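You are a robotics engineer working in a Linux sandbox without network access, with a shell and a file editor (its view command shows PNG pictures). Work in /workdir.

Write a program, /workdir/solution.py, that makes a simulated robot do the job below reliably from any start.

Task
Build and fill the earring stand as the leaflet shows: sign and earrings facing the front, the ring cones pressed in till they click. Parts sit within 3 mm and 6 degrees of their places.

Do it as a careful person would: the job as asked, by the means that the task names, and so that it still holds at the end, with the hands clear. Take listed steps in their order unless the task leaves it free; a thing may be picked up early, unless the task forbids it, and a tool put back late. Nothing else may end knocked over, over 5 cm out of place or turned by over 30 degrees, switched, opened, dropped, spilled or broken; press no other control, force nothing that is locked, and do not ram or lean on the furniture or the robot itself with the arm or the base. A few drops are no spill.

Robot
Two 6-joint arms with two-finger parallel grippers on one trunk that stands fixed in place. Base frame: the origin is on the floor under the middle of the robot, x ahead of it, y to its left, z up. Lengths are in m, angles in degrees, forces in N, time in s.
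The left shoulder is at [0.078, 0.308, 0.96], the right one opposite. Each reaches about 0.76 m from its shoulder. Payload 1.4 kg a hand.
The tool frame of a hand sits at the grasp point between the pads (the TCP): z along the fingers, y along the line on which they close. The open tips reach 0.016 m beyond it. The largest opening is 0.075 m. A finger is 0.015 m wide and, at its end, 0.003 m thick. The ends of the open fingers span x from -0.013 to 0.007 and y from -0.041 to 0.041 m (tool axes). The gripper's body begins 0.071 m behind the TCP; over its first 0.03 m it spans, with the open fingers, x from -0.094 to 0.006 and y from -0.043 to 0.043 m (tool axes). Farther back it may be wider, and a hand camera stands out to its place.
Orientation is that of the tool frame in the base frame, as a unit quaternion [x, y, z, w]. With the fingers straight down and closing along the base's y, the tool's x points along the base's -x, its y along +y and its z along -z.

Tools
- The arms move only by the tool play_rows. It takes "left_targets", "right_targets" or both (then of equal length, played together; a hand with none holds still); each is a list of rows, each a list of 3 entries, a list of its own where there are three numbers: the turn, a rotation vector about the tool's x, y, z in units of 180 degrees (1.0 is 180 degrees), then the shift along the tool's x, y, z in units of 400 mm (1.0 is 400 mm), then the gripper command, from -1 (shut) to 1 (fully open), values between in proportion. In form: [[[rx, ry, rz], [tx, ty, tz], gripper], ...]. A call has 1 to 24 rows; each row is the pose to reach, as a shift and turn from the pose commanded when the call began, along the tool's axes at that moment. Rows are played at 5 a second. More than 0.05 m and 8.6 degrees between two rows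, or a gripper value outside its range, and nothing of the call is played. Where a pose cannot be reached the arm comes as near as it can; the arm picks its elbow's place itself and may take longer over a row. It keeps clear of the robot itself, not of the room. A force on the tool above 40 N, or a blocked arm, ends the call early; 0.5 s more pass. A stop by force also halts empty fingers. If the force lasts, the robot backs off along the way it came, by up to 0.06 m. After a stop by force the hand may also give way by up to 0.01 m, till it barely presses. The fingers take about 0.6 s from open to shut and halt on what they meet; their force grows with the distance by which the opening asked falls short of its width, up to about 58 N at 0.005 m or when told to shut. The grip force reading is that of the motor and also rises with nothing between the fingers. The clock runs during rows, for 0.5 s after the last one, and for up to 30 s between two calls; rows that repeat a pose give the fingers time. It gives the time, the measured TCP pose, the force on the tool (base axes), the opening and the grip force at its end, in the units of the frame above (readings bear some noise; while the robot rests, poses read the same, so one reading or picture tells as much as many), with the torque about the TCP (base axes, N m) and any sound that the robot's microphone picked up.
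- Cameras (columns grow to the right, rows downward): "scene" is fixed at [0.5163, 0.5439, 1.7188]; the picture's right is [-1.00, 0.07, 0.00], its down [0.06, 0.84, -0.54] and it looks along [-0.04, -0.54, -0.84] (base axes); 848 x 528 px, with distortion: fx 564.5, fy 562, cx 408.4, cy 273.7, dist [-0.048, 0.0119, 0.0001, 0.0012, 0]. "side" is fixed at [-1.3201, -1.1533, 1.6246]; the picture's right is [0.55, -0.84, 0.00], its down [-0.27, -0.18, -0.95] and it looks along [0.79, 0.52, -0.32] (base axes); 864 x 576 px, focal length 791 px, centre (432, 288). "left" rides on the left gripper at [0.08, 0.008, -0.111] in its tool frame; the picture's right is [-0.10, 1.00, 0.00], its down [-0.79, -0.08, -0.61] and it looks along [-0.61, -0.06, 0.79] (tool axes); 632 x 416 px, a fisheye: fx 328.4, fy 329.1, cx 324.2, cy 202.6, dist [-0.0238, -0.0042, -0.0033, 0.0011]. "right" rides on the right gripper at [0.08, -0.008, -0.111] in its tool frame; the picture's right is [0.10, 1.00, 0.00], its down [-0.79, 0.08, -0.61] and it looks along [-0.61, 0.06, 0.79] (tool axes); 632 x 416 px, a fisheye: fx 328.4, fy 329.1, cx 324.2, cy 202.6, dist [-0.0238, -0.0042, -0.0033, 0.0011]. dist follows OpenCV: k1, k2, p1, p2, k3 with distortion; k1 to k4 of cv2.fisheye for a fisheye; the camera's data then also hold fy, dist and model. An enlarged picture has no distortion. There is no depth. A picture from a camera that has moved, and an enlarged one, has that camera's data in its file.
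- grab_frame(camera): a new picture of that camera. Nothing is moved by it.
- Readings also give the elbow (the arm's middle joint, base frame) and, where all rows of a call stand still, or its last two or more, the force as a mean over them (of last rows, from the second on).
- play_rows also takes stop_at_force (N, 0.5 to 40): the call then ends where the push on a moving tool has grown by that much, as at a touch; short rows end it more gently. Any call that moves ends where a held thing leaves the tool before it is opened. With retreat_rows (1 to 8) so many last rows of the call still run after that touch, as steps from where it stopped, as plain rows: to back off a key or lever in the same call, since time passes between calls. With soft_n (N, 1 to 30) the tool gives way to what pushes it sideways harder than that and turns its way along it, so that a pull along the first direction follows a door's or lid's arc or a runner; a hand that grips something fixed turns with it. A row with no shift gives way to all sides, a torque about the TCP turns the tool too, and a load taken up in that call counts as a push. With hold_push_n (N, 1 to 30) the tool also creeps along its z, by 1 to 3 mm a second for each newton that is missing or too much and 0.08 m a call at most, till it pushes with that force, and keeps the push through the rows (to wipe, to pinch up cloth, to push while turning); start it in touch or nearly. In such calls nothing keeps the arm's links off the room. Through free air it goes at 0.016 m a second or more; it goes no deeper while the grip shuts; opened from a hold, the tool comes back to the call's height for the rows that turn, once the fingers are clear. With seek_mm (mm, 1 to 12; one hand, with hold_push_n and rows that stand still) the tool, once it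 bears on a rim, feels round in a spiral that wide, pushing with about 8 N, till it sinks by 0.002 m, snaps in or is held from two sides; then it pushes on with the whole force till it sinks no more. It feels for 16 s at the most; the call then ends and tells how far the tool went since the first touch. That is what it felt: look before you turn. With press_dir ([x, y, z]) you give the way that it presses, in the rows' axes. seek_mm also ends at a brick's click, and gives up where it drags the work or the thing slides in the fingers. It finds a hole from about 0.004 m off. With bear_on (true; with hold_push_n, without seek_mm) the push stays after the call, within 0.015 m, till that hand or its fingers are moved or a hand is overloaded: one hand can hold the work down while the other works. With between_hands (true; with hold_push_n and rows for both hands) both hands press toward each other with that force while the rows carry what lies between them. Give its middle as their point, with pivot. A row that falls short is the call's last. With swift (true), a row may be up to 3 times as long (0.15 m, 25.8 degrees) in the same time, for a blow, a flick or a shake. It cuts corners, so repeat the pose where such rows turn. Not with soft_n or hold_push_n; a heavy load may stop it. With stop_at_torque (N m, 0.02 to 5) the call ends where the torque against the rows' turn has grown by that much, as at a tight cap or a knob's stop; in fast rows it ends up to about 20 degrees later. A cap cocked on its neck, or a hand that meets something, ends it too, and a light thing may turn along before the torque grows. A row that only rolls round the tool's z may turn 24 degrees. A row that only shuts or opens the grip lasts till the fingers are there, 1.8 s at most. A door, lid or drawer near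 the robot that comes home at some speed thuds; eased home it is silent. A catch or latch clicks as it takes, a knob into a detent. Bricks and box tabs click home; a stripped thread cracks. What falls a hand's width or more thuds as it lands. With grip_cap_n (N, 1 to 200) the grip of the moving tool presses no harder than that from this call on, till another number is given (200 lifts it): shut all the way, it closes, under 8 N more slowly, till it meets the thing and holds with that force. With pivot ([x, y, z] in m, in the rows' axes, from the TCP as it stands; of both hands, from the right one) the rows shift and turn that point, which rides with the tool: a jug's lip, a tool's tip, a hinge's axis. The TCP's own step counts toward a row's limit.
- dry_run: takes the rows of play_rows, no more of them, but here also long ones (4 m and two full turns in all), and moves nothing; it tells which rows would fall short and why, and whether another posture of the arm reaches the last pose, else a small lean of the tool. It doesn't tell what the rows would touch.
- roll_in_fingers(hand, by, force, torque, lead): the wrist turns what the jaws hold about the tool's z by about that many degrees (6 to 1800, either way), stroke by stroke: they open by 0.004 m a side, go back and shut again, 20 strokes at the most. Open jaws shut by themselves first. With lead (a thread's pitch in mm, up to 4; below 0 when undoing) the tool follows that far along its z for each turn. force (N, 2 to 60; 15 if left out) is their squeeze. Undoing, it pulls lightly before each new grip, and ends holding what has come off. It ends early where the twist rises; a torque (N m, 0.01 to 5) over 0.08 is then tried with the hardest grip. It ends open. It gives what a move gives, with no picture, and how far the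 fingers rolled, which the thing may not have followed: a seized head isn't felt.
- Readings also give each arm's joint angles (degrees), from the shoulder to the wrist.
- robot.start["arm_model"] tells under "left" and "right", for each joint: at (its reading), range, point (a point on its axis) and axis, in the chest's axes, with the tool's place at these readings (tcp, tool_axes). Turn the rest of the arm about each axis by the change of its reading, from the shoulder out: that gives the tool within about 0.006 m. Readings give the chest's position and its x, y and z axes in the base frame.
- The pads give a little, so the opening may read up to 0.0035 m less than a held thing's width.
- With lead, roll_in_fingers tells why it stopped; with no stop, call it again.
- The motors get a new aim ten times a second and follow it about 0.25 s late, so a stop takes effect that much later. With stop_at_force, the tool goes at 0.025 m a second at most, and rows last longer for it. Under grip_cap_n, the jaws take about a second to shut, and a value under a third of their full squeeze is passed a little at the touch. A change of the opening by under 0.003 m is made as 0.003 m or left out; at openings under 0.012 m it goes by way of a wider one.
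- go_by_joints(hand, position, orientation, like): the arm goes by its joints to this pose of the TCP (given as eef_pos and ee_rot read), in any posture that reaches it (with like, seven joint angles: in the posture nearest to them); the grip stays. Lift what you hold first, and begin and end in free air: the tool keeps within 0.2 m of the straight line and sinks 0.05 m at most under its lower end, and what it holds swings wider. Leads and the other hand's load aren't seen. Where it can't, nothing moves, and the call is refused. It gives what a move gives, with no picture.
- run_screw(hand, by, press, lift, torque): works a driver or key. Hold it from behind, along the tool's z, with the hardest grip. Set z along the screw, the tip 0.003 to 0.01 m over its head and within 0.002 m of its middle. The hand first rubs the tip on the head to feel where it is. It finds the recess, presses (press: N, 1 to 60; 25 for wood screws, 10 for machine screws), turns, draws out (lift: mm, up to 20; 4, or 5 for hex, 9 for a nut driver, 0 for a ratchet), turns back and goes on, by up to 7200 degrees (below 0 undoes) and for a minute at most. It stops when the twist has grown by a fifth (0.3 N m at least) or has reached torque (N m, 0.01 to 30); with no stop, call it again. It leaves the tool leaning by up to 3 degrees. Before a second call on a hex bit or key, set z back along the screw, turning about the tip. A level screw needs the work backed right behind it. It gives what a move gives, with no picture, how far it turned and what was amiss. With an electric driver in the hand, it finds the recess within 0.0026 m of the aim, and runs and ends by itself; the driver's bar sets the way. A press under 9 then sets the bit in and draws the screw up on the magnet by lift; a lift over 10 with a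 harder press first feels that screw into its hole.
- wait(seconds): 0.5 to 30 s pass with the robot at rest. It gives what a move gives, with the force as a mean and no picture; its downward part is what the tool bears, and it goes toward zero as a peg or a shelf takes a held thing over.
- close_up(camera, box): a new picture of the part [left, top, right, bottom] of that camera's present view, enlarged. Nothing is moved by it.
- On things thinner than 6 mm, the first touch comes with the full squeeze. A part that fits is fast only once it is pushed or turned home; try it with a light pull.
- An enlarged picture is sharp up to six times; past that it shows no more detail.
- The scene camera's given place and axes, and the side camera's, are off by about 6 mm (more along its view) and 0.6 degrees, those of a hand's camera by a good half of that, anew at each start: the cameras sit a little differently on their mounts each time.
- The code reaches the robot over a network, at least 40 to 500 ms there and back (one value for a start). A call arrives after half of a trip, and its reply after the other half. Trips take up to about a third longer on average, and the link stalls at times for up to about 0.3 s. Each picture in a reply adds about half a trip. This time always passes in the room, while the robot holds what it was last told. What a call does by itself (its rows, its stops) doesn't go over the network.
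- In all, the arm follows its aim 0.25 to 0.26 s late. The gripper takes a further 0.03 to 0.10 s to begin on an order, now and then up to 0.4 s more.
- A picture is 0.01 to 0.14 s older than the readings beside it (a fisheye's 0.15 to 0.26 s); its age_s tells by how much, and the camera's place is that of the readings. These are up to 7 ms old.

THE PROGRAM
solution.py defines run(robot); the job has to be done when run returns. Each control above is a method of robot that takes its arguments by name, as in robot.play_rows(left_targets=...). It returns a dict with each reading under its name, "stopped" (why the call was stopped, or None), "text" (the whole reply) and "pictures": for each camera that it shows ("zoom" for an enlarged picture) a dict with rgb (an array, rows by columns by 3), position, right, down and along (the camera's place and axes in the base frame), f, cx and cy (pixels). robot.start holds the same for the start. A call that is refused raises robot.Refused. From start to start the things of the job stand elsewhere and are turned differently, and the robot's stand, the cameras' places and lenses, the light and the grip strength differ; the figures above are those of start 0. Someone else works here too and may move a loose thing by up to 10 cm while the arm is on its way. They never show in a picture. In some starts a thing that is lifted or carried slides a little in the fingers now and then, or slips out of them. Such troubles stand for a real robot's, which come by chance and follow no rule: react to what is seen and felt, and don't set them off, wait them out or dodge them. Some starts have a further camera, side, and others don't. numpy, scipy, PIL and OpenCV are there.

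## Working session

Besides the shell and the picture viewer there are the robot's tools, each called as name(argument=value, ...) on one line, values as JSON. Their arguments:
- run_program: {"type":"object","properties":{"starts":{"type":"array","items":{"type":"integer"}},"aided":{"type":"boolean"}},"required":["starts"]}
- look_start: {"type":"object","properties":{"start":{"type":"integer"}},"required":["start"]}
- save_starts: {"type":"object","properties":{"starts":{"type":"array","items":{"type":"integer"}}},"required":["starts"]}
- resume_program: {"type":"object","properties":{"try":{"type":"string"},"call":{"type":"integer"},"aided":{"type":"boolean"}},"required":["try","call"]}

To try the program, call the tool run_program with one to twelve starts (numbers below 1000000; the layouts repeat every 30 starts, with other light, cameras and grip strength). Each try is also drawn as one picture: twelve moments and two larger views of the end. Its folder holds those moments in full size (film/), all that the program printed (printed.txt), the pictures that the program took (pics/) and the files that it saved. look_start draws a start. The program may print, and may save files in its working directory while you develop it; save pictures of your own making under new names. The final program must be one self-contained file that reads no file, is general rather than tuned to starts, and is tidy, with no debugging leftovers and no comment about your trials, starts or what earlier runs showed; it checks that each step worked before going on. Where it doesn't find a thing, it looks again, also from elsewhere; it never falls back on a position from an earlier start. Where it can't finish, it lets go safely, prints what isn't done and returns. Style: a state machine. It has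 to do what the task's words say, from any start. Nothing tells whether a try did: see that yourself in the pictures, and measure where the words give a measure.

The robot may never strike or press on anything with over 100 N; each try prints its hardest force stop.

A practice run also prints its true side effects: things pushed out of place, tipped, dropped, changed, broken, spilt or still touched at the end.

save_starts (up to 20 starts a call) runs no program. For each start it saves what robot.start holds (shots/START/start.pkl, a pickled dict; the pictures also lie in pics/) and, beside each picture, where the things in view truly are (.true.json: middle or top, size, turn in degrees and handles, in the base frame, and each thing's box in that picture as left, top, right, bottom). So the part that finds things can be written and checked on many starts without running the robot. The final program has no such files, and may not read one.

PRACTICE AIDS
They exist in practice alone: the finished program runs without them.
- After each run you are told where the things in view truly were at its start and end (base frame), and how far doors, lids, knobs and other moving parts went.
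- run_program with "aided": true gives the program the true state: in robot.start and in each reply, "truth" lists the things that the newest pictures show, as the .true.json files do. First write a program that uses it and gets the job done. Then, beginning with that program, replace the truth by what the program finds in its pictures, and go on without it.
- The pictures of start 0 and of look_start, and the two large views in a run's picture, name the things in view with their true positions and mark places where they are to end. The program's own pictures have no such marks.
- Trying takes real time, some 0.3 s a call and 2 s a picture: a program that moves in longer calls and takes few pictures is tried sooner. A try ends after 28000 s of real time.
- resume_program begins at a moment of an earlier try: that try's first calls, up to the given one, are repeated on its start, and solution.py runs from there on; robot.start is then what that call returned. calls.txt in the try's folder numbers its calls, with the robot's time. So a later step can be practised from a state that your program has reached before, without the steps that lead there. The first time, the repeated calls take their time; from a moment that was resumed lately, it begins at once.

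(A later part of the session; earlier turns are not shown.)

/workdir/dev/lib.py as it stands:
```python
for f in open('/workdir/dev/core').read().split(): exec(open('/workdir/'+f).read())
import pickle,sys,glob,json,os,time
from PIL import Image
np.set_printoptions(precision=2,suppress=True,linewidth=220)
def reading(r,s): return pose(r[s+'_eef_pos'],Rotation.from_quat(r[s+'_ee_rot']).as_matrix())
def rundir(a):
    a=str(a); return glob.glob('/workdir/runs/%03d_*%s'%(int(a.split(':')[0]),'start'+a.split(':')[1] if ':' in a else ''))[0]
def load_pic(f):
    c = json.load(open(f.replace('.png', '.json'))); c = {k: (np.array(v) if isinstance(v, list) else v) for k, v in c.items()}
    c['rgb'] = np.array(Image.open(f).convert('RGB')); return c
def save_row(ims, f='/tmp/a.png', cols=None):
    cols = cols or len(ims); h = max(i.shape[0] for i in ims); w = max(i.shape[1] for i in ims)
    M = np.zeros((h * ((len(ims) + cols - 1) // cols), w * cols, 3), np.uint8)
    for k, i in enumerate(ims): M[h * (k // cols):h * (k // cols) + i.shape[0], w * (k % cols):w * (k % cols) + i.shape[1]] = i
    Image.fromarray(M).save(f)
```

```bash
cd /workdir && sed -n 291,570p src/f_job.py; cat src/dev.py dev/e11.py dev/mk.sh
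```

```text
    rails = [Seat(f"{name} rail", RAIL_KIND, at(CHEEK_X + x, 0, z - STEP_NOTCH - RAIL_NOTCH))
             for name, (x, z) in zip(CARD_ROWS, STEPS[::-1])]
    sign = Seat("sign", SIGN_KIND, at(CHEEK_X + FORK[0], 0, FORK[1] - FORK_DEPTH - SIGN_NOTCH))
    cards = [Seat(f"{colour} card of the {name} row", CARD_KIND, at(0, slot * CARD_PITCH, RAIL_HEIGHT - CARD_DEPTH), rail, colour)
             for rail, name in zip(rails, CARD_ROWS) for slot, colour in zip((-1, 0, 1), CARD_ROWS[name])]
    cones = [Seat(f"{name} ring cone", CONE_KIND, at(HOLE_X, side * HOLE_Y)) for name, side in sides]
    return cheeks + rails + [sign] + cards + cones


class Job:
    """The state machine: each state is a method that returns the next one."""

    PATIENCE = 8

    def __init__(self, robot):
        self.robot = robot
        self.arms = [Arm(robot, side) for side in ("left", "right")]
        self.seats = leaflet()
        self.bench = self.hands = None
        self.arm = self.part = self.grip = self.place = self.places = self.seat = self.then = None
        self.troubles = self.plans = self.most_filled = 0
        self.inspected = False

    def run(self):
        state = self.locate_kit
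        while state:
            try:
                state = state()
            except (Trouble, self.robot.Refused) as trouble:
                print(f"{state.__name__}: {trouble}")
                self.hands.note("TROUBLE " + str(trouble), np.zeros(6))
                self.troubles += 1
                if self.troubles > self.PATIENCE:
                    state = self.give_up
                else:
                    state = self.plan if isinstance(trouble, Moved) else self.recover

    def locate_kit(self):
        for camera in ("scene", "side", "left", "right") * 2:
            if camera in self.robot.start["pictures"]:
                self.bench = Bench.seen_in(View(self.robot.grab_frame(camera=camera)["pictures"][camera]), self.arms)
                if self.bench:
                    self.hands = Hands(self.arms, self.bench)
                    return self.calibrate
        print("The kit is not found; nothing is done.")
        return None

    def calibrate(self):
        for arm in self.arms:
            self.hands.go_home(arm)
        for arm in self.arms:
            self.hands.overlook(arm, -170, 230, 200, 25)
        return self.survey

    def survey(self):
        """Checks the whole bench from above, and from more places if a part is missing or troubles pile up."""
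        sights = []
        for viewpoints, enough in zip(VIEWPOINTS, (55, 15)):
            sights += [self.hands.overlook(arm, *viewpoint) for arm in self.arms[::-1] for viewpoint in viewpoints]
            if self.troubles < 3 or viewpoints is VIEWPOINTS[-1]:
                self.bench.review(sights, enough)
                if not self.bench.lost:
                    break
        for seat in self.seats:
            if seat.part and not self.sits_well(seat, seat.part, leeway=1.7):
                seat.part = None
        if self.bench.lost:
            raise Trouble(f"a {self.bench.lost[0].name} is not found")
        return self.plan

    def support_of(self, seat):
        return seat.support.part if seat.support else self.bench.base

    def is_ready(self, seat):
        """Whether what a seat is made of is in place."""
        if seat.kind in (RAIL_KIND, SIGN_KIND):
            return all(other.part for other in self.seats if other.kind is CHEEK_KIND)
        return self.support_of(seat) is not None

    def sits_well(self, seat, part, leeway=1.0):
        """A part that is down at its seat's height is held in place sideways, more closely than pictures can tell."""
        if part in self.bench.lost or part.parent is not self.support_of(seat):
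            return False
        off = inv(seat.local) @ part.local
        if leeway == 1 or np.abs(off[:3, 3]).max() > 2.5 * MM: self.hands.note("sits " + seat.name, difference(off, np.eye(4)))
        return (np.abs(part.kind.heights(off)).max() < leeway * 3.5 and np.abs(off[:2, 3]).max() < part.kind.ledge * MM
                and off[2, 2] > math.cos(leeway * 7 * DEG))

    def working_place(self):
        """Where the base has to lie for the arms to reach all of its seats."""
        kit = self.bench.tray.frame
        wanted = apply(inv(kit), (WORKING_DISTANCE, 0.02, kit[2, 3])) / MM
        return kit @ at(np.clip(wanted[0], -110, 0), np.clip(wanted[1], -12, 33), BASE_HEIGHT)

    def go_on(self, arm, places, then):
        """Goes on with a part that is in a hand: to one of some places if the grip allows it, else to a new grip."""
        bench, part = self.bench, arm.load
        self.arm, self.part, self.places = arm, part, places
        for _, self.place in places:
            if bench.can_set(arm, self.place, part.kind.snap):
                return then
        for self.place in bench.free_stock(part):
            if bench.can_set(arm, self.place, 0):
                return self.restock
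        for _, self.place in bench.free_places(part, bench.base) if part.kind.rests else ():
            if bench.can_set(arm, self.place, 0):
                return self.park
        return self.hand_over if places else self.put_down

    def begin(self, part, places, then):
        """Sets out to take a part to one of some places, if need be by a detour; None if no grip serves."""
        bench = self.bench
        for arm in self.arms:
            if arm.load is part:
                return self.go_on(arm, places, then)
        choice = bench.choose_grip(self.arms, part, places)
        if choice is None and part.kind is RAIL_KIND:
            choice, then = bench.choose_grip(self.arms, part, bench.free_places(part, bench.base)), self.park
        if choice is None and part.kind is RAIL_KIND:
            choice, then = bench.choose_grip(self.arms, part, bench.meeting_places(part), SIDE_GRIPS), self.plan
        if choice is None:
            return None
        self.part, self.then, (self.arm, self.grip, self.place) = part, then, choice
        self.hands.note("===== %s %s %s %s" % (self.then.__name__, part.name, self.arm.side, self.grip.frame[:3, 2]), np.r_[self.place[:3, 3], self.grip.frame[:3, 3] / MM * DEG])
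        return self.fetch

    def bring_base(self):
        """Clears the base's way of rails, then draws it to where the arms can work on it."""
        bench, place = self.bench, self.working_place()
        lane = Body(Shape().solid((-110, -140, -30), (200, 140, 30)), place)
        held = [arm.load for arm in self.arms if arm.load]
        rails = [rail for rail in bench.rails if lane.shape.distance(apply(inv(place) @ rail.frame, RAIL.points), MM) < 0]
        for rail in held or rails:
            state = self.begin(rail, bench.free_places(rail, lane), self.park)
            if state:
                return state
        state = not rails and self.begin(bench.base, [(0, place)], self.draw_base)
        if not state:
            raise Trouble("the base cannot be drawn nearer")
        return state

    def plan(self):
        """Chooses the next part and its way, in the leaflet's order."""
        bench, held = self.bench, [arm.load for arm in self.arms if arm.load]
        self.plans += 1
        if self.plans > 2 * self.PATIENCE:
            return self.give_up
        begun = any(seat.part for seat in self.seats) or any(part.kind is not RAIL_KIND for part in held)
        if not begun and bench.base.frame[0, 3] > self.working_place()[0, 3] + 20 * MM:
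            return self.bring_base
        empty = [seat for seat in self.seats if seat.part is None]
        if not empty:
            return self.finish if self.inspected else self.inspect
        self.inspected = False
        spare = [part for part in bench.parts if all(seat.part is not part for seat in self.seats)]
        if held:
            empty = [seat for seat in empty if seat.takes(held[0]) and self.is_ready(seat)]
            if not empty:
                return self.begin(held[0], [], None)
        seat = self.seat = empty[0]
        place = self.support_of(seat).frame @ seat.local
        for part in held or sorted(spare, key=lambda part: gap(part.frame, place)[0] > 30 * MM):
            state = seat.takes(part) and self.begin(part, [(0, place)], self.fit_in)
            if state:
                return state
        for part in filter(seat.takes, spare):
            bench.lose(part)
        raise Trouble(f"no grip serves for the {seat.name}")

    def put_down(self):
        for arm in self.arms:
            if arm.load:
                self.hands.lay_aside(arm)
        return self.survey

    def fetch(self):
        self.hands.seize(self.arm, self.part, self.grip)
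        if self.part is not self.bench.base:
            self.hands.lift(self.arm)
        return self.then

    def hand_over(self):
        giver, taker = self.arm, self.arms[1 - self.arms.index(self.arm)]
        self.hands.make_way_for(giver)
        meeting = self.bench.choose_meeting(giver, taker, self.places)
        if meeting is None:
            raise Trouble(f"the {self.part.name} sits badly in the hand")
        self.bench.travel(giver, meeting)
        choice = self.bench.choose_grip([taker], self.part, self.places)
        if choice is None:
            raise Trouble(f"the {taker.side} hand cannot take the {self.part.name} over")
        self.hands.note("===== take %s" % choice[1].frame[:3, 2], np.r_[meeting[:3, 3], choice[1].frame[:3, 3] / MM * DEG])
        self.hands.pass_over(giver, taker, choice[1])
        return self.plan

    def restock(self):
        """Puts a part that sits badly in the hand back into the stock, to be gripped anew."""
        self.hands.seat_load(self.arm, lambda: self.place, {})
        self.hands.release(self.arm, self.bench.tray)
        self.part.rest_on(self.bench.tray, self.place)
        self.bench.confirm(self.bench.look(self.arm, self.place[:3, 3], {self.part: RESTING}), self.part)
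        return self.plan

    def park(self):
        self.hands.set_down(self.arm, self.place)
        self.bench.confirm(self.bench.look(self.arm, self.part.frame[:3, 3], {self.part: RESTING}), self.part)
        return self.plan

    def draw_base(self):
        self.hands.draw(self.arm, self.place)
        self.hands.note("base", difference(self.bench.base.frame, self.place))
        return self.plan

    def fit_in(self):
        arm, part, support = self.arm, self.part, self.support_of(self.seat)

        def seat():
            return support.frame @ self.seat.local

        doubts = {self.bench.base: RESTING / 2}
        doubts.update({other.part: SEATED for other in self.seats if other.part and other.kind is CHEEK_KIND})
        doubts.setdefault(support, SEATED)
        part.berths.append((support, self.seat.local))
        arm.heard = ""
        self.hands.seat_load(arm, seat, doubts)
        if part.kind.snap and not self.hands.click_in(arm, seat()):
            raise Trouble(f"the {self.seat.name} does not click")
        self.hands.release(arm, support)
        part.local = self.seat.local
        self.bench.confirm(self.bench.look(arm, part.frame[:3, 3], {**doubts, part: RESTING}), part)
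        if not self.sits_well(self.seat, part):
            raise Moved(f"the {self.seat.name} does not sit well")
        self.seat.part = part
        filled = sum(seat.part is not None for seat in self.seats)
        if filled > self.most_filled:
            self.most_filled, self.troubles, self.plans = filled, 0, 0
        return self.plan

    def inspect(self):
        self.inspected = True
        return self.survey

    def ease_off(self, arm):
        """Takes a hand off whatever it touches; a part that is no longer in its fingers has to be found again."""
        arm.slack = np.zeros(6)
        arm.relax()
        if arm.load is self.bench.base:
            self.hands.release(arm, self.bench.tray)
        elif arm.load and arm.width < arm.held_width / 2:
            self.bench.lose(arm.load)
            arm.load = None
        if arm.load is None and arm.opening == 0:
            arm.set_grip(arm.width + 10)

    def recover(self):
        for arm in self.arms:
            self.ease_off(arm)
        return self.survey if all(len(arm.sights) for arm in self.arms) else self.calibrate

    def give_up(self):
        for arm in self.arms:
            try:
                self.ease_off(arm)
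                if arm.load:
                    self.hands.lay_aside(arm)
                self.hands.go_home(arm)
            except (Trouble, self.robot.Refused) as trouble:
                print(f"give_up: {trouble}")
        empty = [seat.name for seat in self.seats if seat.part is None]
        print("Not done: " + (", ".join(empty) or "the last check") + ".")

    def finish(self):
        for arm in self.arms:
            self.hands.go_home(arm)
        print("The earring stand is built and filled.")


import pickle, time, traceback
from PIL import Image
np.set_printoptions(precision=2, suppress=True, linewidth=200)
class Rec:
    """Development wrapper: logs every call and reply."""
    def __init__(self, robot):
        self._r = robot; self.start = robot.start; self.Refused = robot.Refused
        self.log = [('start', {}, self._slim(robot.start))]
    def _slim(self, r):
        d = {k: v for k, v in r.items() if k != 'pictures'}
        d['pictures'] = {c: {k: v for k, v in p.items() if k != 'rgb'} for c, p in r.get('pictures', {}).items()}
        return d
    def __getattr__(self, name):
        f = getattr(self._r, name)
        def g(**kw):
            r = f(**kw)
            self.log.append((name, kw, self._slim(r)))
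            return r
        return g
    def save(self):
        pickle.dump(self.log, open('log.pkl', 'wb'))
LOG = []; LOOKS = [0]; REC = [None]
def dlog(*a):
    LOG.append('[%d] ' % (len(REC[0].log) - 1) + ' '.join(str(x) for x in a)); open('log.txt', 'a').write(LOG[-1] + '\n')
def draw_fit(fit, scale=1.0):
    out = []; k = 0
    for m in fit.marks:
        im = np.clip(255 * (m.view.rgb / 255) ** 0.7, 0, 255).astype(np.uint8)
        n = len(m.edge); w = fit.weight[0][k:k + n]; p = m.pixels + m.normal * (fit.target[0] - fit.miss)[k:k + n, None]; k += n
        for q, ww in zip(p, w):
            cv2.circle(im, tuple((q * 16).astype(int).tolist()), 16, (0, 255, 0) if ww > 0.25 else (255, 0, 255), -1, cv2.LINE_AA, 4)
        out.append(im)
    h = max(i.shape[0] for i in out)
    return np.hstack([np.pad(i, ((0, h - i.shape[0]), (0, 0), (0, 0))) for i in out])
_look = Bench.look
def look(self, arm, focus, doubts=None, *a, **kw):
    before = arm.tool; t = time.process_time(); was = {b: b.local for b in doubts or {}}
    try: return _look(self, arm, focus, doubts, *a, **kw)
    finally:
        LOOKS[0] += 1; f = self.fit
        Image.fromarray(draw_fit(f)).save('look%03d.jpg' % LOOKS[0], quality=88)
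        pickle.dump(dict(views=[{k: v for k, v in vars(x).items() if k not in ('rgb', 'tone')} for x in f.sights[0].views], call=len(REC[0].log) - 1, camera=arm.camera.frame, mount=arm.mount, width=arm.width,
            tray=self.tray.frame, parts=[(p.name, p.frame, p.colour, p is arm.load) for p in self.parts]), open('look%03d.pkl' % LOOKS[0], 'wb'))
        dlog('     look%03d' % LOOKS[0], arm.side[0], '%.2f/%d' % f.agreement(), 'cam %.1f %.1f' % tuple(gap(arm.tool, before) / (MM, DEG)),
             ' '.join('%s %.2f/%d moved %.1f %.1f' % (getattr(b, 'name', 'tray'), *f.agreement(b), *(gap(b.local, was[b]) / (MM, DEG))) for b in was), '%.1fs' % (time.process_time() - t))
Bench.look = look
def bnote(self, what, value, body, fit):
    fr = body.frame
    dlog('      ~' + what, getattr(body, 'name', ''), '%.2f' % value, (apply(fr, np.mean(body.shape.bounds, 0)) / MM).round(), (rotvec(fr) / DEG).round(), '' if fit is None else '%.2f/%d ev %.0f' % (*fit.agreement(), fit.evidence))
Bench.note = bnote
Hands.note = lambda self, what, error: dlog('  ', what, (error[:3] / MM).round(1), (error[3:] / DEG).round(1))
def run(robot):
    robot = REC[0] = Rec(robot)
    try: experiment(robot)
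    except Exception:
        dlog(traceback.format_exc()); print(traceback.format_exc().strip().split("\n")[-1][-200:])
        robot.wait(seconds=1.0); robot.grab_frame(camera='scene'); robot.grab_frame(camera='left'); robot.grab_frame(camera='right')
    robot.save()
def true_near(part):
    tr=[r for n,k,r in REC[0].log if 'truth' in r][-1]['truth']; c=apply(part.frame,np.mean(part.shape.bounds,0))
    if not tr: return None
    t=min(tr,key=lambda t:np.linalg.norm(np.array(t['centre'])-c)); return t['name'],t['centre'],t['yaw'],t.get('tilt')
Job.PATIENCE=5
def experiment(robot):
    job=Job(robot); job.run(); dlog('END',[s.name for s in job.seats if not s.part]); dlog([c.colour for c in job.bench.cards])
#!/bin/bash
# usage: mk.sh part... ; concatenates into solution.py
cd /workdir; cat "$@" > solution.py; python3 -m py_compile solution.py && python3 -m pyflakes solution.py 2>/dev/null; echo built $(wc -l < solution.py)
```

```bash
cd /workdir && cat dev/story.sh dev/seg.sh dev/ins.sh dev/t_hand2.py dev/miss2.py dev/inhand.py; ls; ls runs 2>/dev/null | tail -5
```

```text
#!/bin/bash
# story.sh run start from to [width]: the main events only
dev/seg.sh $1 $2 $3 $4 ${5:-170} | grep -E "=====|TROUBLE|~found |nearby|FAILED|MISSED|~hand|~side|grip [0-9]|base \[|END" | sed -E 's/ +/ /g; s/\[ /[/g; s/\[0. 0. 0.\]//g'
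#!/bin/bash
# seg.sh run start from to [width]
grep -v -E "~cand|~review${6:-| look}" /workdir/runs/$(printf %03d $1)_start$2/log.txt | awk -F'[][]' -v a=$3 -v b=$4 '/^\[/{p=($2>=a && $2<=b)} p' | cut -c1-${5:-250}
#!/bin/bash
# ins.sh run start kindpattern : insertion traces of one kind
awk -v k="$3" '/=====/{p=($0~k)} p' /workdir/runs/$(printf %03d $1)_start$2/log.txt | grep -v "~" | grep -E "=====|\] +\[|pressed|FAILED|snap|TROUBLE|lifted" | sed -E 's/ +/ /g; s/\[ /[/g; s/\[0. 0. 0.\]//g' | cut -c1-${4:-190}
exec(open('/workdir/dev/sv.py').read())
Bench.note=lambda s,w,v,body,fit: print('  ',w,'%.0f'%v,(body.frame[:3,3]/MM).round(),(rotvec(body.frame)/DEG).round(),fit and '%.2f/%d ev %.0f'%(*fit.agreement(),fit.evidence))
class A:
    tool=property(lambda s: s.camera.local@inv(s.mount))
    def grip_pose(s): return inv(s.mount@s.load.local)
run=sys.argv[1]
for n in map(int,sys.argv[2:]):
    b,s=load_look(run,n); L=pickle.load(open(rundir(run)+'/look%03d.pkl'%n,'rb'))
    a=A(); a.camera=s.camera; a.mount=L['mount']; fr=[f for _,f,_,h in L['parts'] if h][0]
    a.load=next(p for p in b.parts if np.allclose(p.frame,fr)); a.load.rest_on(a.camera,fr)
    g=a.grip_pose(); t=time.time(); b.search_hand(s,a); h=a.grip_pose()
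    print(n,(g[:3,3]/MM).round(),'%.0f'%(math.atan2(g[0,2],-g[2,2])/DEG),'->',(h[:3,3]/MM).round(),'%.0f'%(math.atan2(h[0,2],-h[2,2])/DEG),'%.1fs'%(time.time()-t))
exec(open('/workdir/dev/lib.py').read())
import re
W={'cheek':(1,1,14),'rail':(0,-1,11),'sign':(0,-1,30),'card':(0,1,11),'ring':(0,1,11)}
R={k:[] for k in W}
for run in sys.argv[1:]:
  for d in sorted(glob.glob('/workdir/runs/%03d_start*'%int(run))):
    txt=open(d+'/log.txt').read(); cur=''; fresh=True
    for m in re.finditer(r'\[(\d+)\] +(=====[^\n]*|hover|FAILED|\[[^\n]*\n +pressed[^\n]*)',txt):
        g=m.group(2)
        if g=='hover': fresh=True; continue
        if g=='FAILED': R[k][-1][2]=False; continue
        if g.startswith('====='):
            if 'take' not in g and 'TEST' not in g: cur=g
            continue
        k=cur.split()[2]
        if not fresh or k not in W: continue
        fresh=False
        R[k].append([d[-8:]+':'+m.group(1),[np.array(x.split(),float) for x in re.findall(r'\[([^\]]*)\]',g)],True])
for k,(ax,sg,depth) in W.items():
    v=R[k]; print(k,len(v),'failed',sum(not ok for _,_,ok in v))
    for name,n,ok in v:
        over=any(sg*n[i][ax]>4 and n[i][2]>depth-3 for i in (3,4))
        if over or not ok: print('   ',name,'ok' if ok else 'FAIL','over' if over else '',' '.join('%.0f/%.0f/%.0f'%tuple(x) for x in n[:-2])[:110],'|',n[-2])
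# true centre of the nearest named thing in the read tool frame: RUN:START side name a b
exec(open('/workdir/dev/lib.py').read())
log=pickle.load(open(rundir(sys.argv[1])+'/log.pkl','rb')); s=sys.argv[2]; last=None
for i in range(int(sys.argv[4]),int(sys.argv[5])+1):
    n,k,r=log[i]
    if s+'_eef_pos' in r: last=r
    if 'truth' not in r or last is None: continue
    T=reading(last,s); c=[t for t in r['truth'] if sys.argv[3] in t['name']]
    if not c: continue
    t=min(c,key=lambda t:np.linalg.norm(np.array(t['centre'])-T[:3,3]))
    print(i,n[:4],(apply(inv(T),t['centre'])/MM).round(),'yaw',t['yaw'],'tilt',t['tilt'],'w %.1f'%(last[s+'_grip_width']*1000),'lean %.0f'%(math.acos(-T[2,2])/DEG))
__pycache__
bp.py
dev
mont.py
old
pics
runs
shots
solution.py
src
start0
summ.py
031_start139
031_start140
031_start142
031_start146
031_start147
```

```bash
cd /workdir && for s in 132 133 134 135 136 137 138 139 140 142 146 147; do echo "--- $s"; dev/ins.sh 31 $s "ring" 230 | grep -v lifted | head -14; done
```

```text
--- 132
[755] ===== fit_in ring cone left [0.36 -0.62 -0.69] [349.6 -66.7 770.4] [-4.1 7.1 20. ]
[763] hover [2.2 -2. 4.5] [-0.3 -0.6 -0.3]
[766] hover [-1.2 1.5 0.9] [-0.2 -0. -0.1]
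[768] grip 24.5 [-0.6 1.7 -0.8] [-0.1 -0.1 -0.2]
[782] hover [0.4 0.9 -1.8] [0.4 0.2 0.3]
[793] [-5.4 1. 9.7] [-4.3 1.4 9.7] [-0.4 1.6 9.7] [1.9 0.7 8.4] [1.5 -1.2 5.9] [-0.4 -2.1 1.1]
 pressed [-0.1 -3. 1.2] [0.7 0.5 -1.3]
[794] press 8 [-2.2 -0.7 -0.9] [-0.3 0.3 -1.1]
[795] press 11 [-3.9 0.1 -2.5] [0. 0.4 -1. ]
[796] press 14 [-0.6 -4.4 2.5] [-1.2 -0.5 -1. ]
[797] press 18 snap [-1.3 -4.1 -0.1] [-0.9 -0.1 -1.1]
[803] sits right ring cone [0.3 -1.8 0.2] [0.1 0.3 0. ]
[803] ===== fit_in ring cone left [0.31 -0.55 -0.78] [350.8 103.2 769.5] [-3.4 5.9 20. ]
[810] hover [-3.8 5.3 -0.4] [1.5 0.8 0.1]
--- 133
[738] ===== fit_in ring cone left [0.31 -0.55 -0.78] [353. -49.4 770.4] [-3.4 5.9 20. ]
[746] hover [0.1 0.9 3.3] [0.3 -0.4 0.1]
[748] grip 24.4 [-1.2 2.7 -1.5] [0.1 -0.3 -0. ]
[760] hover [0.5 2.7 -1.6] [0.5 0.2 0.2]
[763] hover [-0.2 -1.1 -1. ] [-0.2 -0. 0.1]
[774] [-6. 2.2 9.3] [-5.3 2.5 8.9] [-2.3 2.4 8.5] [2.8 2.2 8.3] [1.6 -0.2 8. ] [-1. -1.7 -0.5]
 pressed [1. -2.9 0.3] [-1.4 0.7 -1.2]
[775] press 8 [-2.3 -1.6 -2.6] [-0.6 0.9 -1.1]
[776] press 11 [-2.1 -0.3 -3.5] [-0.4 0.9 -0.8]
[777] press 14 [-3.2 0.6 -4.4] [-0.2 1.1 -0.7]
[778] press 18 snap [-4.9 1.8 -6.7] [0.1 1.3 -0.8]
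[784] sits right ring cone [-0.6 -0.4 -0.4] [-0.1 -0. 0. ]
[784] ===== fit_in ring cone left [0.31 -0.55 -0.78] [351.7 122.1 770.3] [-3.4 5.9 20. ]
[791] hover [1.4 -0.5 2.6] [-0.4 -0.1 0.2]
--- 134
--- 135
[753] ===== fit_in ring cone left [0.36 -0.62 -0.69] [347.6 -45.5 770.9] [-4.1 7.1 20. ]
[761] hover [2.1 -0.2 2.8] [-0.1 -0.5 -0.2]
[764] hover [-0.2 2.3 -0.1] [-0.1 0.1 0.3]
[767] hover [1.1 0.6 1.4] [0. -0.2 0.1]
[769] grip 24.6 [-0.6 -0.1 -1.6] [-0.1 -0.3 -0.2]
[781] hover [-0.8 1.1 -4. ] [0.6 0.4 0.1]
[792] [-5.9 1.5 10.6] [-5.4 2.1 10.1] [-4.6 1.9 10. ] [5.6 6.1 10.4] [6.8 3. 10.6] [6.5 1.6 10.3]
 pressed [7.7 0.8 10.4] [-0.7 -1.7 0.6]
[792] FAILED  
[799] hover [0.2 -0.6 2.4] [-0.2 0.2 -0.1]
[810] [-6.1 1.7 10. ] [-4.7 2.1 9.9] [-4.2 2.3 9.9] [-1.5 3. 10.2] [2.1 1.8 9.5] [2.7 0.3 9.3]
 pressed [4.7 -2.4 10.5] [-1.3 -1.1 -0.1]
[810] FAILED  
[817] hover [-0.7 0.3 0. ] [0.1 0.1 -0.1]
--- 136
[779] ===== fit_in ring cone left [0.36 -0.62 -0.69] [349.5 -113.5 771.2] [-4.1 7.1 20. ]
[789] hover [0.5 -0.2 1.5] [0.1 -0.7 0.1]
[791] grip 24.2 [-0. 1.8 1.1] [-0.3 -0.4 0.1]
[803] hover [-0.3 1.2 0.1] [0.5 0.5 -0.3]
[814] [-5.1 0.3 10. ] [-3.8 0.8 9.8] [0.3 2.6 9.8] [2. 2.1 8.7] [1.3 -1. 8.2] [-1.8 -1.8 2.3]
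 pressed [1.4 -3. 1.3] [-1.3 -0.2 -0.6]
[815] press 8 [-0.6 -0.7 -1.1] [-1. 0.1 -0.5]
[816] press 11 [-2. 0.2 -3.1] [-0.8 0.3 -0.6]
[817] press 14 snap [-0. -1.3 -0.8] [-1.1 -0. -0.9]
[823] sits right ring cone [0.3 -0.5 -0. ] [-0.1 0.4 -0. ]
[823] ===== fit_in ring cone left [0.51 0.51 -0.69] [345.7 56.7 771.8] [-5.8 -5.8 20. ]
[830] hover [-2.8 4.8 -3.6] [0. 0.2 0.3]
[833] hover [-0.4 -0.4 0.1] [0.2 0.1 0.1]
[835] grip 24.2 [0.2 0.5 0.3] [0.1 0. -0.4]
--- 137
[754] ===== fit_in ring cone left [0.46 0.26 -0.85] [351.3 -66.8 771.3] [-4.7 -2.7 20. ]
[764] hover [3.1 -0.3 2.3] [-0.1 -0.6 -0.2]
[767] hover [-1.4 -0. -0.1] [-0.2 -0.2 0. ]
[769] grip 24.5 [-0.4 -0.7 1.1] [-0.3 0.2 0. ]
[781] hover [0.2 1.5 -1. ] [0.2 0. 0.2]
[784] hover [-1.5 0.3 0.4] [-0.1 0.3 -0.2]
[787] hover [0.6 -0.8 1. ] [-0.1 -0. 0.1]
[798] [-6.3 0.7 10.2] [-5.4 0.5 10.1] [-0.2 0.1 4.5] [0.3 -0.2 3.4] [-0.5 2.5 1.4] [-2.4 2. 1.1]
 pressed [0.4 -0.1 0.4] [0.2 0.1 -0. ]
[799] press 8 [-1.1 0.2 -0.5] [-0.1 0.4 -0.2]
[800] press 11 [-1.9 0.4 -1.2] [-0.3 0.3 -0.2]
[801] press 14 [-2.2 1.2 -1.4] [-0.1 0.5 -0.2]
[802] press 18 snap [-2.7 1.1 -2.8] [0.1 0.7 -0.4]
[808] sits right ring cone [-0.9 -0.5 -0.4] [0.1 -0. -0. ]
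--- 138
[760] ===== fit_in ring cone left [0.36 -0.62 -0.69] [350.1 -110.3 772.3] [-4.1 7.1 20. ]
[768] hover [1. 1.3 2.3] [-0.1 -0.6 -0.1]
[770] grip 24.5 [0.1 0.8 0.2] [-0.5 -0. 0. ]
[782] hover [2.2 0.1 -0.4] [0.7 0.4 0.5]
[785] hover [-1.2 0.1 0.4] [0.1 0.4 0. ]
[796] [-5.3 0.5 9.3] [-4.3 1.2 9.1] [-0.6 1.2 8.2] [2.1 1.3 8. ] [-1. -0. 1.3] [-2.1 -0.9 0.9]
 pressed [1.1 -2.9 0.6] [-0.5 -0.4 -0.8]
[797] press 8 [-0.9 -0.8 -1.9] [-0.4 -0.1 -0.6]
[798] press 11 [-3.2 -0.2 -3.6] [-0.1 -0. -0.8]
[799] press 14 [0.7 -3.9 1.9] [-1.5 -0.8 -0.7]
[800] press 18 [0.7 -4.1 0.9] [-2. -1.1 -0.8]
[801] press 22 [1. -4.2 2.2] [-2.4 -1.3 -0.9]
[802] press 27 snap [-0.4 -3.4 -1.3] [-2. -0.8 -0.8]
[808] sits right ring cone [-0.3 -0.6 -0.3] [-0.2 0.3 0. ]
--- 139
[762] ===== fit_in ring cone left [0.31 -0.55 -0.78] [344.9 3.2 772.9] [-3.4 5.9 20. ]
[770] hover [0.8 -2.2 1.5] [0.2 -0.6 0. ]
[773] hover [0.3 1. 0.8] [-0. -0.1 0. ]
[775] grip 24.5 [-0.8 1.5 -3.3] [-0.1 -0.1 -0.1]
[791] hover [-0.4 2.5 -1.6] [0.5 -0. -0.1]
[794] hover [-0.7 -0.7 0.1] [0.1 0.1 0.1]
[805] [-5.4 0.3 8.4] [-4.1 1.3 8.5] [1.2 0.9 7.7] [2.8 1.1 8. ] [0.6 -2.8 4.2] [-0.6 -2.8 -0.7]
 pressed [1.2 -2.4 0.2] [-1.3 0.1 -1. ]
[806] press 8 [-1.3 -1.6 -2.4] [-0.7 0.2 -0.8]
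[807] press 11 [-1.5 0. -2.9] [-0.4 0.6 -0.7]
[808] press 14 [-2.2 1. -4. ] [-0.2 0.8 -0.7]
[809] press 18 snap [-4.7 1.5 -6.6] [0. 1.1 -0.8]
[815] sits right ring cone [-0.3 -0.1 -0.5] [-0.1 -0. 0. ]
[815] ===== fit_in ring cone left [0.36 0.62 -0.69] [345.4 174.5 773.3] [-4.1 -7.1 20. ]
--- 140
[729] ===== fit_in ring cone left [0.36 -0.62 -0.69] [351.2 -149. 771.5] [-4.1 7.1 20. ]
[737] hover [0.5 -0.3 2.4] [-0.2 -0.5 0.2]
[739] grip 24.2 [-1.4 3.6 -1.4] [-0.1 -0.1 -0. ]
[751] hover [2.5 2.6 -2.6] [0.9 0.3 0.5]
[754] hover [0.2 -0.2 0.9] [-0.2 -0.1 0.1]
[765] [-5.3 0.9 9.1] [-4.2 1.3 8.9] [-1.7 1.6 8.7] [2.7 1.5 8.5] [2.4 -0.8 3.4] [0.9 -1.6 0.9]
 pressed [1.2 -2.5 0.7] [-1. -0.4 -0.8]
[766] press 8 [-0.5 -0.3 -2.4] [-0.4 0.2 -1. ]
[767] press 11 [-2.2 0.7 -3.7] [-0. 0.5 -0.8]
[768] press 14 [0.9 -3.1 1.1] [-1.3 -0.4 -0.7]
[769] press 18 snap [-0.7 -3.4 -0.8] [-0.9 -0.4 -1.1]
[777] sits right ring cone [-0.6 -0.7 -0.3] [0.1 -0.1 -0. ]
[777] ===== fit_in ring cone left [0.31 -0.55 -0.78] [350.3 20.4 772.6] [-3.4 5.9 20. ]
[784] hover [-1. 3.1 -0.5] [1. 0.6 0. ]
--- 142
[720] ===== fit_in ring cone left [0.36 -0.62 -0.69] [353.8 -158.9 772.5] [-4.1 7.1 20. ]
[728] hover [2.2 -0.9 5.5] [0. -0.8 0.1]
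[731] hover [1.1 1.3 0.6] [0.1 0.2 0.1]
[733] grip 24.1 [-1.3 0.3 0.2] [-0.4 -0.3 -0.2]
[745] hover [-0.9 0.9 -1.9] [0.3 0.1 -0.1]
[756] [-5.7 1.4 9.7] [-4. 1.6 10.1] [-2.5 1.8 10.1] [3.8 1.9 10.4] [3.3 0.9 10.5] [2.1 -0.1 9.9]
 pressed [3.6 -0.6 10.9] [-1.2 -0.1 -0.3]
[756] FAILED  
[763] hover [0.7 1.3 -0.1] [0. 0.4 0.4]
[766] hover [-0. -0.5 0.4] [-0. 0.1 -0.1]
[777] [-4.8 -0. 10.2] [-3.8 0.3 10. ] [-1.7 -0.3 10.1] [3.7 -1.2 9.1] [3.1 -2.2 8.4] [1.7 -2.5 0.8]
 pressed [1.5 -4.5 0.9] [-1. -0.5 -0.9]
[778] press 8 [0.6 -2.3 -1.5] [-0.4 -0. -0.8]
[779] press 11 [1. -5.7 1.5] [-1.4 -0.3 -0.9]
--- 146
--- 147
[791] ===== fit_in ring cone left [0.19 -0.69 -0.69] [347.3 -97.5 772. ] [-2.1 7.9 20. ]
[803] hover [0.4 -0.6 3.7] [-0.2 -0.7 -0.3]
[805] grip 24.3 [-1.5 1.3 -1.6] [-0.3 0. 0.3]
[817] hover [1. 3.8 -0.4] [0.2 0.4 0.6]
[822] hover [-0.7 -1.8 1.5] [-0.2 0.5 -0.2]
[827] hover [0.4 1.1 -0.9] [0.1 0. 0.2]
[838] [-6. 1.8 10. ] [-3.9 1.8 9. ] [1. 0.9 7.6] [1.1 0.5 5.2] [1.8 -1.7 0.5] [0.2 -2.5 0.5]
 pressed [0.9 -2.5 0.5] [-1.3 -0.2 -0.8]
[839] press 8 [-1.9 -0.7 -1.8] [-0.3 0.2 -0.5]
[840] press 11 [-1.3 1.4 -3. ] [0.2 0.5 -0.4]
[841] press 14 [-3.1 1.6 -4.3] [0.1 0.4 -0.4]
[842] press 18 snap [-0.9 -2.2 -0.5] [-1.1 -0.5 -0.4]
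[848] sits right ring cone [-0.4 -0.1 -0.4] [0. -0. 0.]
[848] ===== fit_in ring cone left [0.44 0.44 -0.78] [346.2 72.2 772.8] [-4.8 -4.8 20. ]
```

```bash
cd /workdir && cat dev/events.py | head -40; for r in 27 28 29 31; do echo "== $r"; python3 dev/events.py $r 5 2>&1 | cut -c1-170 | head -24; done
```

```text
# lists things that moved while no hand was near them, and things that moved in a closed hand
exec(open('/workdir/dev/lib.py').read())
for d in sorted(glob.glob('/workdir/runs/%03d_*'%int(sys.argv[1]))):
    if not os.path.exists(d+'/log.pkl'): continue
    log=pickle.load(open(d+'/log.pkl','rb')); print('==',d[-14:],len(log)); prev=None
    for i,(n,k,r) in enumerate(log):
        if 'truth' not in r or 'left_eef_pos' not in r or not r['truth']: continue
        if prev is not None:
            j,p=prev
            for t in r['truth']:
                same=[u for u in p['truth'] if u['name']==t['name']]
                if not same: continue
                c=np.array(t['centre']); u=min(same,key=lambda u:np.linalg.norm(np.array(u['centre'])-c)); 
                if np.linalg.norm(np.array(u['centre'])-c)<0.0035 and abs(u['tilt']-t['tilt'])<6: continue
                best=(1e9,)
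                for s in ('left','right'):
                    for u in same:
                        a=apply(inv(reading(p,s)),u['centre']); b=apply(inv(reading(r,s)),c)
                        if np.linalg.norm(a)<0.13: best=min(best,(np.linalg.norm(a-b)/MM,s,(b-a)/MM,u['tilt'],t['tilt'],r[s+'_grip_width']),key=lambda x:x[0])
                if best[0]>1e8: print('  ',i,'MOVED',t['name'],u['centre'],'->',t['centre'],t['yaw'],t['tilt'])
                elif best[0]>float(sys.argv[2]) or abs(best[3]-best[4])>12: print('  ',i,'in hand',t['name'],best[1],best[2].round(0),'tilt',best[3],best[4],'w',best[5],t['centre'])
        prev=i,r
== 27
== ns/027_start83 971
   33 in hand slotted card rail right [2. 0. 1.] tilt 1 14 w 0.0152 [0.341, -0.196, 0.864]
   34 in hand slotted card rail right [ 2. -2. -1.] tilt 14 1 w 0.0152 [0.353, -0.274, 0.817]
   126 in hand stepped cheek left [-2.  2.  5.] tilt 2 11 w 0.0053 [0.441, -0.076, 0.909]
   219 in hand slotted card rail right [-1.  4.  3.] tilt 0 4 w 0.0152 [0.444, 0.01, 0.906]
   304 in hand stepped cheek left [ 5.  2. 26.] tilt 3 0 w 0.0282 [0.436, -0.086, 0.847]
   304 in hand stepped cheek left [ 5.  1. 25.] tilt 3 0 w 0.0282 [0.441, 0.109, 0.847]
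   304 in hand slotted card rail left [ 4.  1. 25.] tilt 0 0 w 0.0282 [0.462, 0.011, 0.85]
   325 in hand slotted card rail right [ 2.  5. -0.] tilt 19 16 w 0.0152 [0.521, -0.174, 0.999]
   394 in hand stepped cheek left [-105.    6.  157.] tilt 5 1 w 0.004 [0.436, -0.085, 0.848]
   394 in hand stepped cheek left [ 3.  1. -6.] tilt 5 1 w 0.004 [0.44, 0.111, 0.848]
   394 in hand slotted card rail left [ 5.  1. -6.] tilt 0 0 w 0.004 [0.461, 0.013, 0.85]
   419 in hand red earring card right [6. 3. 3.] tilt 5 7 w 0.0434 [0.438, -0.051, 0.934]
   455 in hand green earring card right [4. 2. 2.] tilt 5 7 w 0.0434 [0.458, 0.012, 0.937]
   468 in hand slotted card rail right [-3. -0. -5.] tilt 0 6 w 0.0434 [0.462, 0.011, 0.851]
   468 in hand red earring card right [-8. -0. -2.] tilt 4 10 w 0.0434 [0.463, -0.052, 0.879]
   496 in hand blue earring card right [12.  4.  8.] tilt 4 7 w 0.0434 [0.418, 0.077, 0.929]
   539 in hand blue earring card right [4. 5. 2.] tilt 4 8 w 0.0434 [0.416, -0.05, 0.91]
   575 in hand red earring card right [ 4. -0.  4.] tilt 3 4 w 0.0434 [0.538, -0.34, 0.811]
   578 in hand red earring card right [3. 5. 3.] tilt 4 7 w 0.0434 [0.432, -0.002, 1.008]
   614 in hand green earring card right [4. 2. 4.] tilt 4 8 w 0.0434 [0.425, 0.073, 0.925]
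   688 in hand blue earring card right [4. 4. 3.] tilt 4 7 w 0.0434 [0.386, 0.01, 0.992]
   731 in hand red earring card right [2. 5. 2.] tilt 4 10 w 0.0434 [0.467, -0.004, 0.999]
   775 in hand ring cone left [-0.  0.  1.] tilt 2 15 w 0.0245 [0.445, -0.031, 1.007]
== 28
== s/028_start102 877
   33 in hand slotted card rail right [-9.  3. -1.] tilt 1 1 w 0.015 [0.336, -0.272, 0.815]
   185 in hand slotted card rail right [8. 1. 1.] tilt 1 4 w 0.015 [0.451, 0.007, 0.909]
   242 in hand slotted card rail right [ 6. -2.  1.] tilt 0 3 w 0.0153 [0.442, 0.003, 0.879]
   365 MOVED stepped cheek [0.455, 0.117, 0.848] -> [0.453, -0.085, 0.848] -90.0 1
   365 MOVED stepped cheek [0.455, 0.117, 0.848] -> [0.456, 0.111, 0.849] -90.0 2
   365 in hand slotted card rail left [ 7. -2. -9.] tilt 0 1 w 0.0039 [0.478, 0.012, 0.85]
   365 in hand slotted card rail left [ 27. -42.   6.] tilt 0 1 w 0.0039 [0.439, 0.012, 0.823]
   394 in hand stepped cheek left [-102.    5.  174.] tilt 4 1 w 0.0039 [0.452, -0.087, 0.848]
   394 in hand stepped cheek left [-3.  0.  5.] tilt 4 1 w 0.0039 [0.454, 0.109, 0.847]
   394 in hand slotted card rail left [-3. -0.  6.] tilt 0 0 w 0.0039 [0.476, 0.011, 0.85]
   422 in hand red earring card right [-2. -5.  0.] tilt 4 8 w 0.0435 [0.456, -0.05, 0.937]
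   498 in hand blue earring card right [-2. -5.  1.] tilt 4 7 w 0.0435 [0.436, 0.077, 0.937]
   543 in hand blue earring card right [-3. -5.  0.] tilt 4 7 w 0.0435 [0.433, -0.05, 0.912]
   580 in hand red earring card right [-3. -9.  1.] tilt 4 6 w 0.0435 [0.445, -0.003, 1.008]
   616 in hand green earring card right [-2. -4.  2.] tilt 3 7 w 0.0435 [0.435, 0.075, 0.94]
   659 in hand green earring card right [-6. -7.  1.] tilt 4 7 w 0.0435 [0.399, -0.052, 0.912]
   698 in hand blue earring card right [-4. -9.  2.] tilt 4 7 w 0.0435 [0.399, 0.009, 0.993]
   735 in hand red earring card right [-2. -6.  0.] tilt 4 8 w 0.0435 [0.495, -0.065, 1.031]
   776 in hand ring cone left [ 5. -0.  2.] tilt 1 9 w 0.0243 [0.391, -0.034, 1.002]
== s/028_start107 890
   34 in hand slotted card rail right [ 52. -50.   6.] tilt 0 7 w 0.0 [0.388, -0.075, 0.776]
   70 in hand slotted card rail right [-5.  2.  0.] tilt 7 1 w 0.0152 [0.338, -0.25, 0.811]
   97 in hand slotted card rail right [-9. -1.  1.] tilt 1 11 w 0.0152 [0.399, -0.068, 0.858]
== 29
== s/029_start120 877
   33 in hand slotted card rail right [-6.  1. -1.] tilt 0 1 w 0.0152 [0.338, -0.297, 0.813]
   115 in hand stepped cheek left [-1.  4.  3.] tilt 1 7 w 0.0055 [0.449, -0.102, 0.907]
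   269 in hand stepped cheek right [-3.  4. -2.] tilt 0 2 w 0.0152 [0.439, -0.116, 0.848]
   269 in hand stepped cheek right [-3.  4. -2.] tilt 0 2 w 0.0152 [0.438, 0.08, 0.848]
   306 in hand slotted card rail left [4. 4. 2.] tilt 9 4 w 0.0152 [0.395, -0.023, 0.851]
   374 in hand stepped cheek left [-102.   -1.  162.] tilt 4 1 w 0.004 [0.439, -0.118, 0.848]
   374 in hand slotted card rail left [ 3.  2. -4.] tilt 0 0 w 0.004 [0.462, -0.02, 0.85]
   501 in hand red earring card right [-5. -0.  1.] tilt 0 11 w 0.0436 [0.466, -0.084, 0.879]
   501 in hand green earring card right [-5. -0.  1.] tilt 4 9 w 0.0436 [0.465, -0.022, 0.879]
   579 in hand blue earring card right [-5. -0. -1.] tilt 4 6 w 0.0437 [0.426, -0.085, 0.851]
   604 in hand green earring card right [-0. -4.  4.] tilt 4 7 w 0.0436 [0.423, 0.04, 0.961]
== s/029_start121 996
   167 in hand stepped cheek left [-5.  8. -0.] tilt 1 7 w 0.0052 [0.462, -0.062, 0.903]
   213 in hand stepped cheek left [-2.  6. -1.] tilt 2 8 w 0.0052 [0.46, 0.132, 0.907]
   414 in hand stepped cheek right [-196.   10.   25.] tilt 1 4 w 0.0152 [0.458, 0.13, 0.847]
   416 in hand stepped cheek right [-192.   11.   24.] tilt 4 2 w 0.0152 [0.458, 0.126, 0.848]
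   448 in hand earring sign left [ 1.  0. -8.] tilt 2 5 w 0.004 [0.517, 0.034, 1.0]
   475 in hand stepped cheek left [-103.    8.  162.] tilt 5 1 w 0.004 [0.46, -0.071, 0.848]
   552 in hand slotted card rail right [-3.  0. -5.] tilt 0 6 w 0.0436 [0.483, 0.026, 0.851]
   552 in hand red earring card right [-8.  0. -2.] tilt 4 10 w 0.0436 [0.486, -0.036, 0.879]
   703 in hand green earring card right [2. 1. 5.] tilt 4 5 w 0.0436 [0.437, 0.09, 0.947]
   828 in hand red earring card right [3. 1. 4.] tilt 9 3 w 0.0436 [0.402, 0.089, 0.879]
   890 in hand ring cone left [-7.  7.  3.] tilt 3 12 w 0.0244 [0.434, -0.034, 0.991]
== 31
== s/031_start132 869
   34 in hand slotted card rail right [-8.  2. -0.] tilt 1 0 w 0.0152 [0.339, -0.271, 0.814]
   188 in hand slotted card rail right [ 5. -1.  2.] tilt 0 3 w 0.0152 [0.44, 0.015, 0.91]
   245 in hand slotted card rail right [ 6. -1.  1.] tilt 1 4 w 0.015 [0.43, 0.01, 0.881]
   308 in hand stepped cheek left [-3.  0. -4.] tilt 1 4 w 0.0152 [0.443, -0.077, 0.848]
   337 in hand earring sign left [ 2. -1. -5.] tilt 3 6 w 0.004 [0.503, 0.03, 0.996]
   368 MOVED stepped cheek [0.443, 0.121, 0.848] -> [0.443, -0.083, 0.847] -90.0 0
   368 MOVED stepped cheek [0.443, 0.121, 0.848] -> [0.444, 0.113, 0.848] -90.0 1
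   368 in hand slotted card rail left [  8.  -2. -10.] tilt 0 0 w 0.004 [0.467, 0.015, 0.85]
   368 in hand slotted card rail left [ 29. -42.   5.] tilt 0 1 w 0.004 [0.429, 0.015, 0.822]
   395 in hand stepped cheek left [-109.    6.  171.] tilt 5 0 w 0.004 [0.443, -0.083, 0.847]
   395 in hand stepped cheek left [-4. -1.  5.] tilt 5 0 w 0.004 [0.442, 0.113, 0.847]
   395 in hand slotted card rail left [-4. -1.  6.] tilt 0 0 w 0.004 [0.466, 0.015, 0.85]
   395 in hand slotted card rail left [ 17. -41.  21.] tilt 0 0 w 0.004 [0.428, 0.015, 0.822]
   423 in hand red earring card right [-2. -6. -1.] tilt 3 8 w 0.0435 [0.446, -0.046, 0.936]
   543 in hand blue earring card right [-2. -6. -0.] tilt 4 7 w 0.0435 [0.421, -0.048, 0.911]
   580 in hand red earring card right [-3. -8. -0.] tilt 4 6 w 0.0435 [0.437, 0.0, 1.008]
   628 in hand blue earring card right [  36. -126.    0.] tilt 4 4 w 0.0435 [0.428, -0.048, 0.85]
   653 in hand green earring card right [-5. -6.  0.] tilt 4 7 w 0.0435 [0.39, -0.048, 0.926]
   693 in hand blue earring card right [-4. -8.  2.] tilt 3 7 w 0.0433 [0.391, 0.013, 0.995]
   730 in hand red earring card right [-2. -7. -0.] tilt 4 7 w 0.0435 [0.479, -0.009, 1.005]
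   774 in hand ring cone left [ 5. -2.  2.] tilt 2 10 w 0.0243 [0.384, -0.031, 1.002]
== s/031_start133 837
   34 in hand slotted card rail right [ 4. -0. -5.] tilt 0 1 w 0.0152 [0.428, -0.378, 0.844]
```

```bash
cd /workdir && for d in runs/02[5-9]_start* runs/031_start*; do echo "$d $(grep -c TROUBLE $d/log.txt) $(grep -c 'slipped out' $d/log.txt) $(grep END $d/log.txt | cut -c1-70)"; done | awk '{printf "%s; ", $0} NR%2==0{print ""}' | sed 's/runs\///g'
```

```text
025_start40 0 0 ; 025_start48 2 0 ; 
025_start50 1 0 ; 025_start51 0 0 ; 
025_start53 0 0 ; 025_start59 2 0 ; 
026_start61 6 0 [512] END ['blue card of the top row', 'blue card of the middle row', ; 026_start63 2 0 [896] END []; 
026_start64 1 0 [742] END []; 026_start67 7 0 [739] END ['right cheek', 'left cheek', 'top rail', 'middle rail', 'bo; 
026_start70 7 0 [937] END ['blue card of the middle row', 'right ring cone', 'left rin; 026_start75 1 0 [903] END []; 
026_start78 0 0 [898] END []; 026_start80 6 0 [435] END ['sign', 'red card of the top row', 'green card of the top r; 
026_start81 6 0 [577] END ['right cheek', 'left cheek', 'top rail', 'middle rail', 'bo; 026_start83 7 0 [846] END ['right ring cone', 'left ring cone']; 
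026_start85 7 0 [868] END ['right ring cone', 'left ring cone']; 026_start89 1 0 [867] END []; 
027_start83 1 0 [970] END []; 027_start85 0 0 [948] END []; 
028_start102 0 0 [876] END []; 028_start107 2 0 [889] END []; 
028_start118 6 0 [633] END ['sign', 'red card of the top row', 'green card of the top r; 028_start61 0 0 [871] END []; 
028_start67 2 0 [896] END []; 028_start70 7 0 [934] END ['red card of the bottom row', 'right ring cone', 'left ring; 
028_start80 0 0 [887] END []; 028_start81 6 0 [823] END ['right cheek', 'left cheek', 'top rail', 'middle rail', 'bo; 
028_start92 0 0 [828] END []; 028_start94 0 0 [808] END []; 
028_start95 2 0 [902] END []; 028_start96 0 0 [860] END []; 
029_start120 0 0 [876] END []; 029_start121 1 0 [995] END []; 
029_start122 1 0 [838] END []; 029_start123 0 0 [872] END []; 
029_start124 0 0 [864] END []; 029_start125 2 0 [911] END []; 
029_start126 0 0 [957] END []; 029_start127 6 0 [1001] END ['green card of the bottom row']; 
029_start128 0 0 [924] END []; 029_start129 6 0 [340] END ['bottom rail', 'sign', 'red card of the top row', 'green ca; 
029_start130 1 0 [954] END []; 029_start131 0 0 [898] END []; 
031_start132 0 0 [868] END []; 031_start133 0 0 [836] END []; 
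031_start134 6 0 [887] END ['red card of the bottom row', 'right ring cone', 'left ring; 031_start135 6 0 [972] END ['right ring cone', 'left ring cone']; 
031_start136 0 0 [882] END []; 031_start137 0 0 [869] END []; 
031_start138 0 0 [872] END []; 031_start139 0 0 [882] END []; 
031_start140 0 0 [874] END []; 031_start142 1 0 [872] END []; 
031_start146 6 0 [319] END ['left cheek', 'top rail', 'middle rail', 'bottom rail', 'si; 031_start147 1 0 [925] END []; 
```

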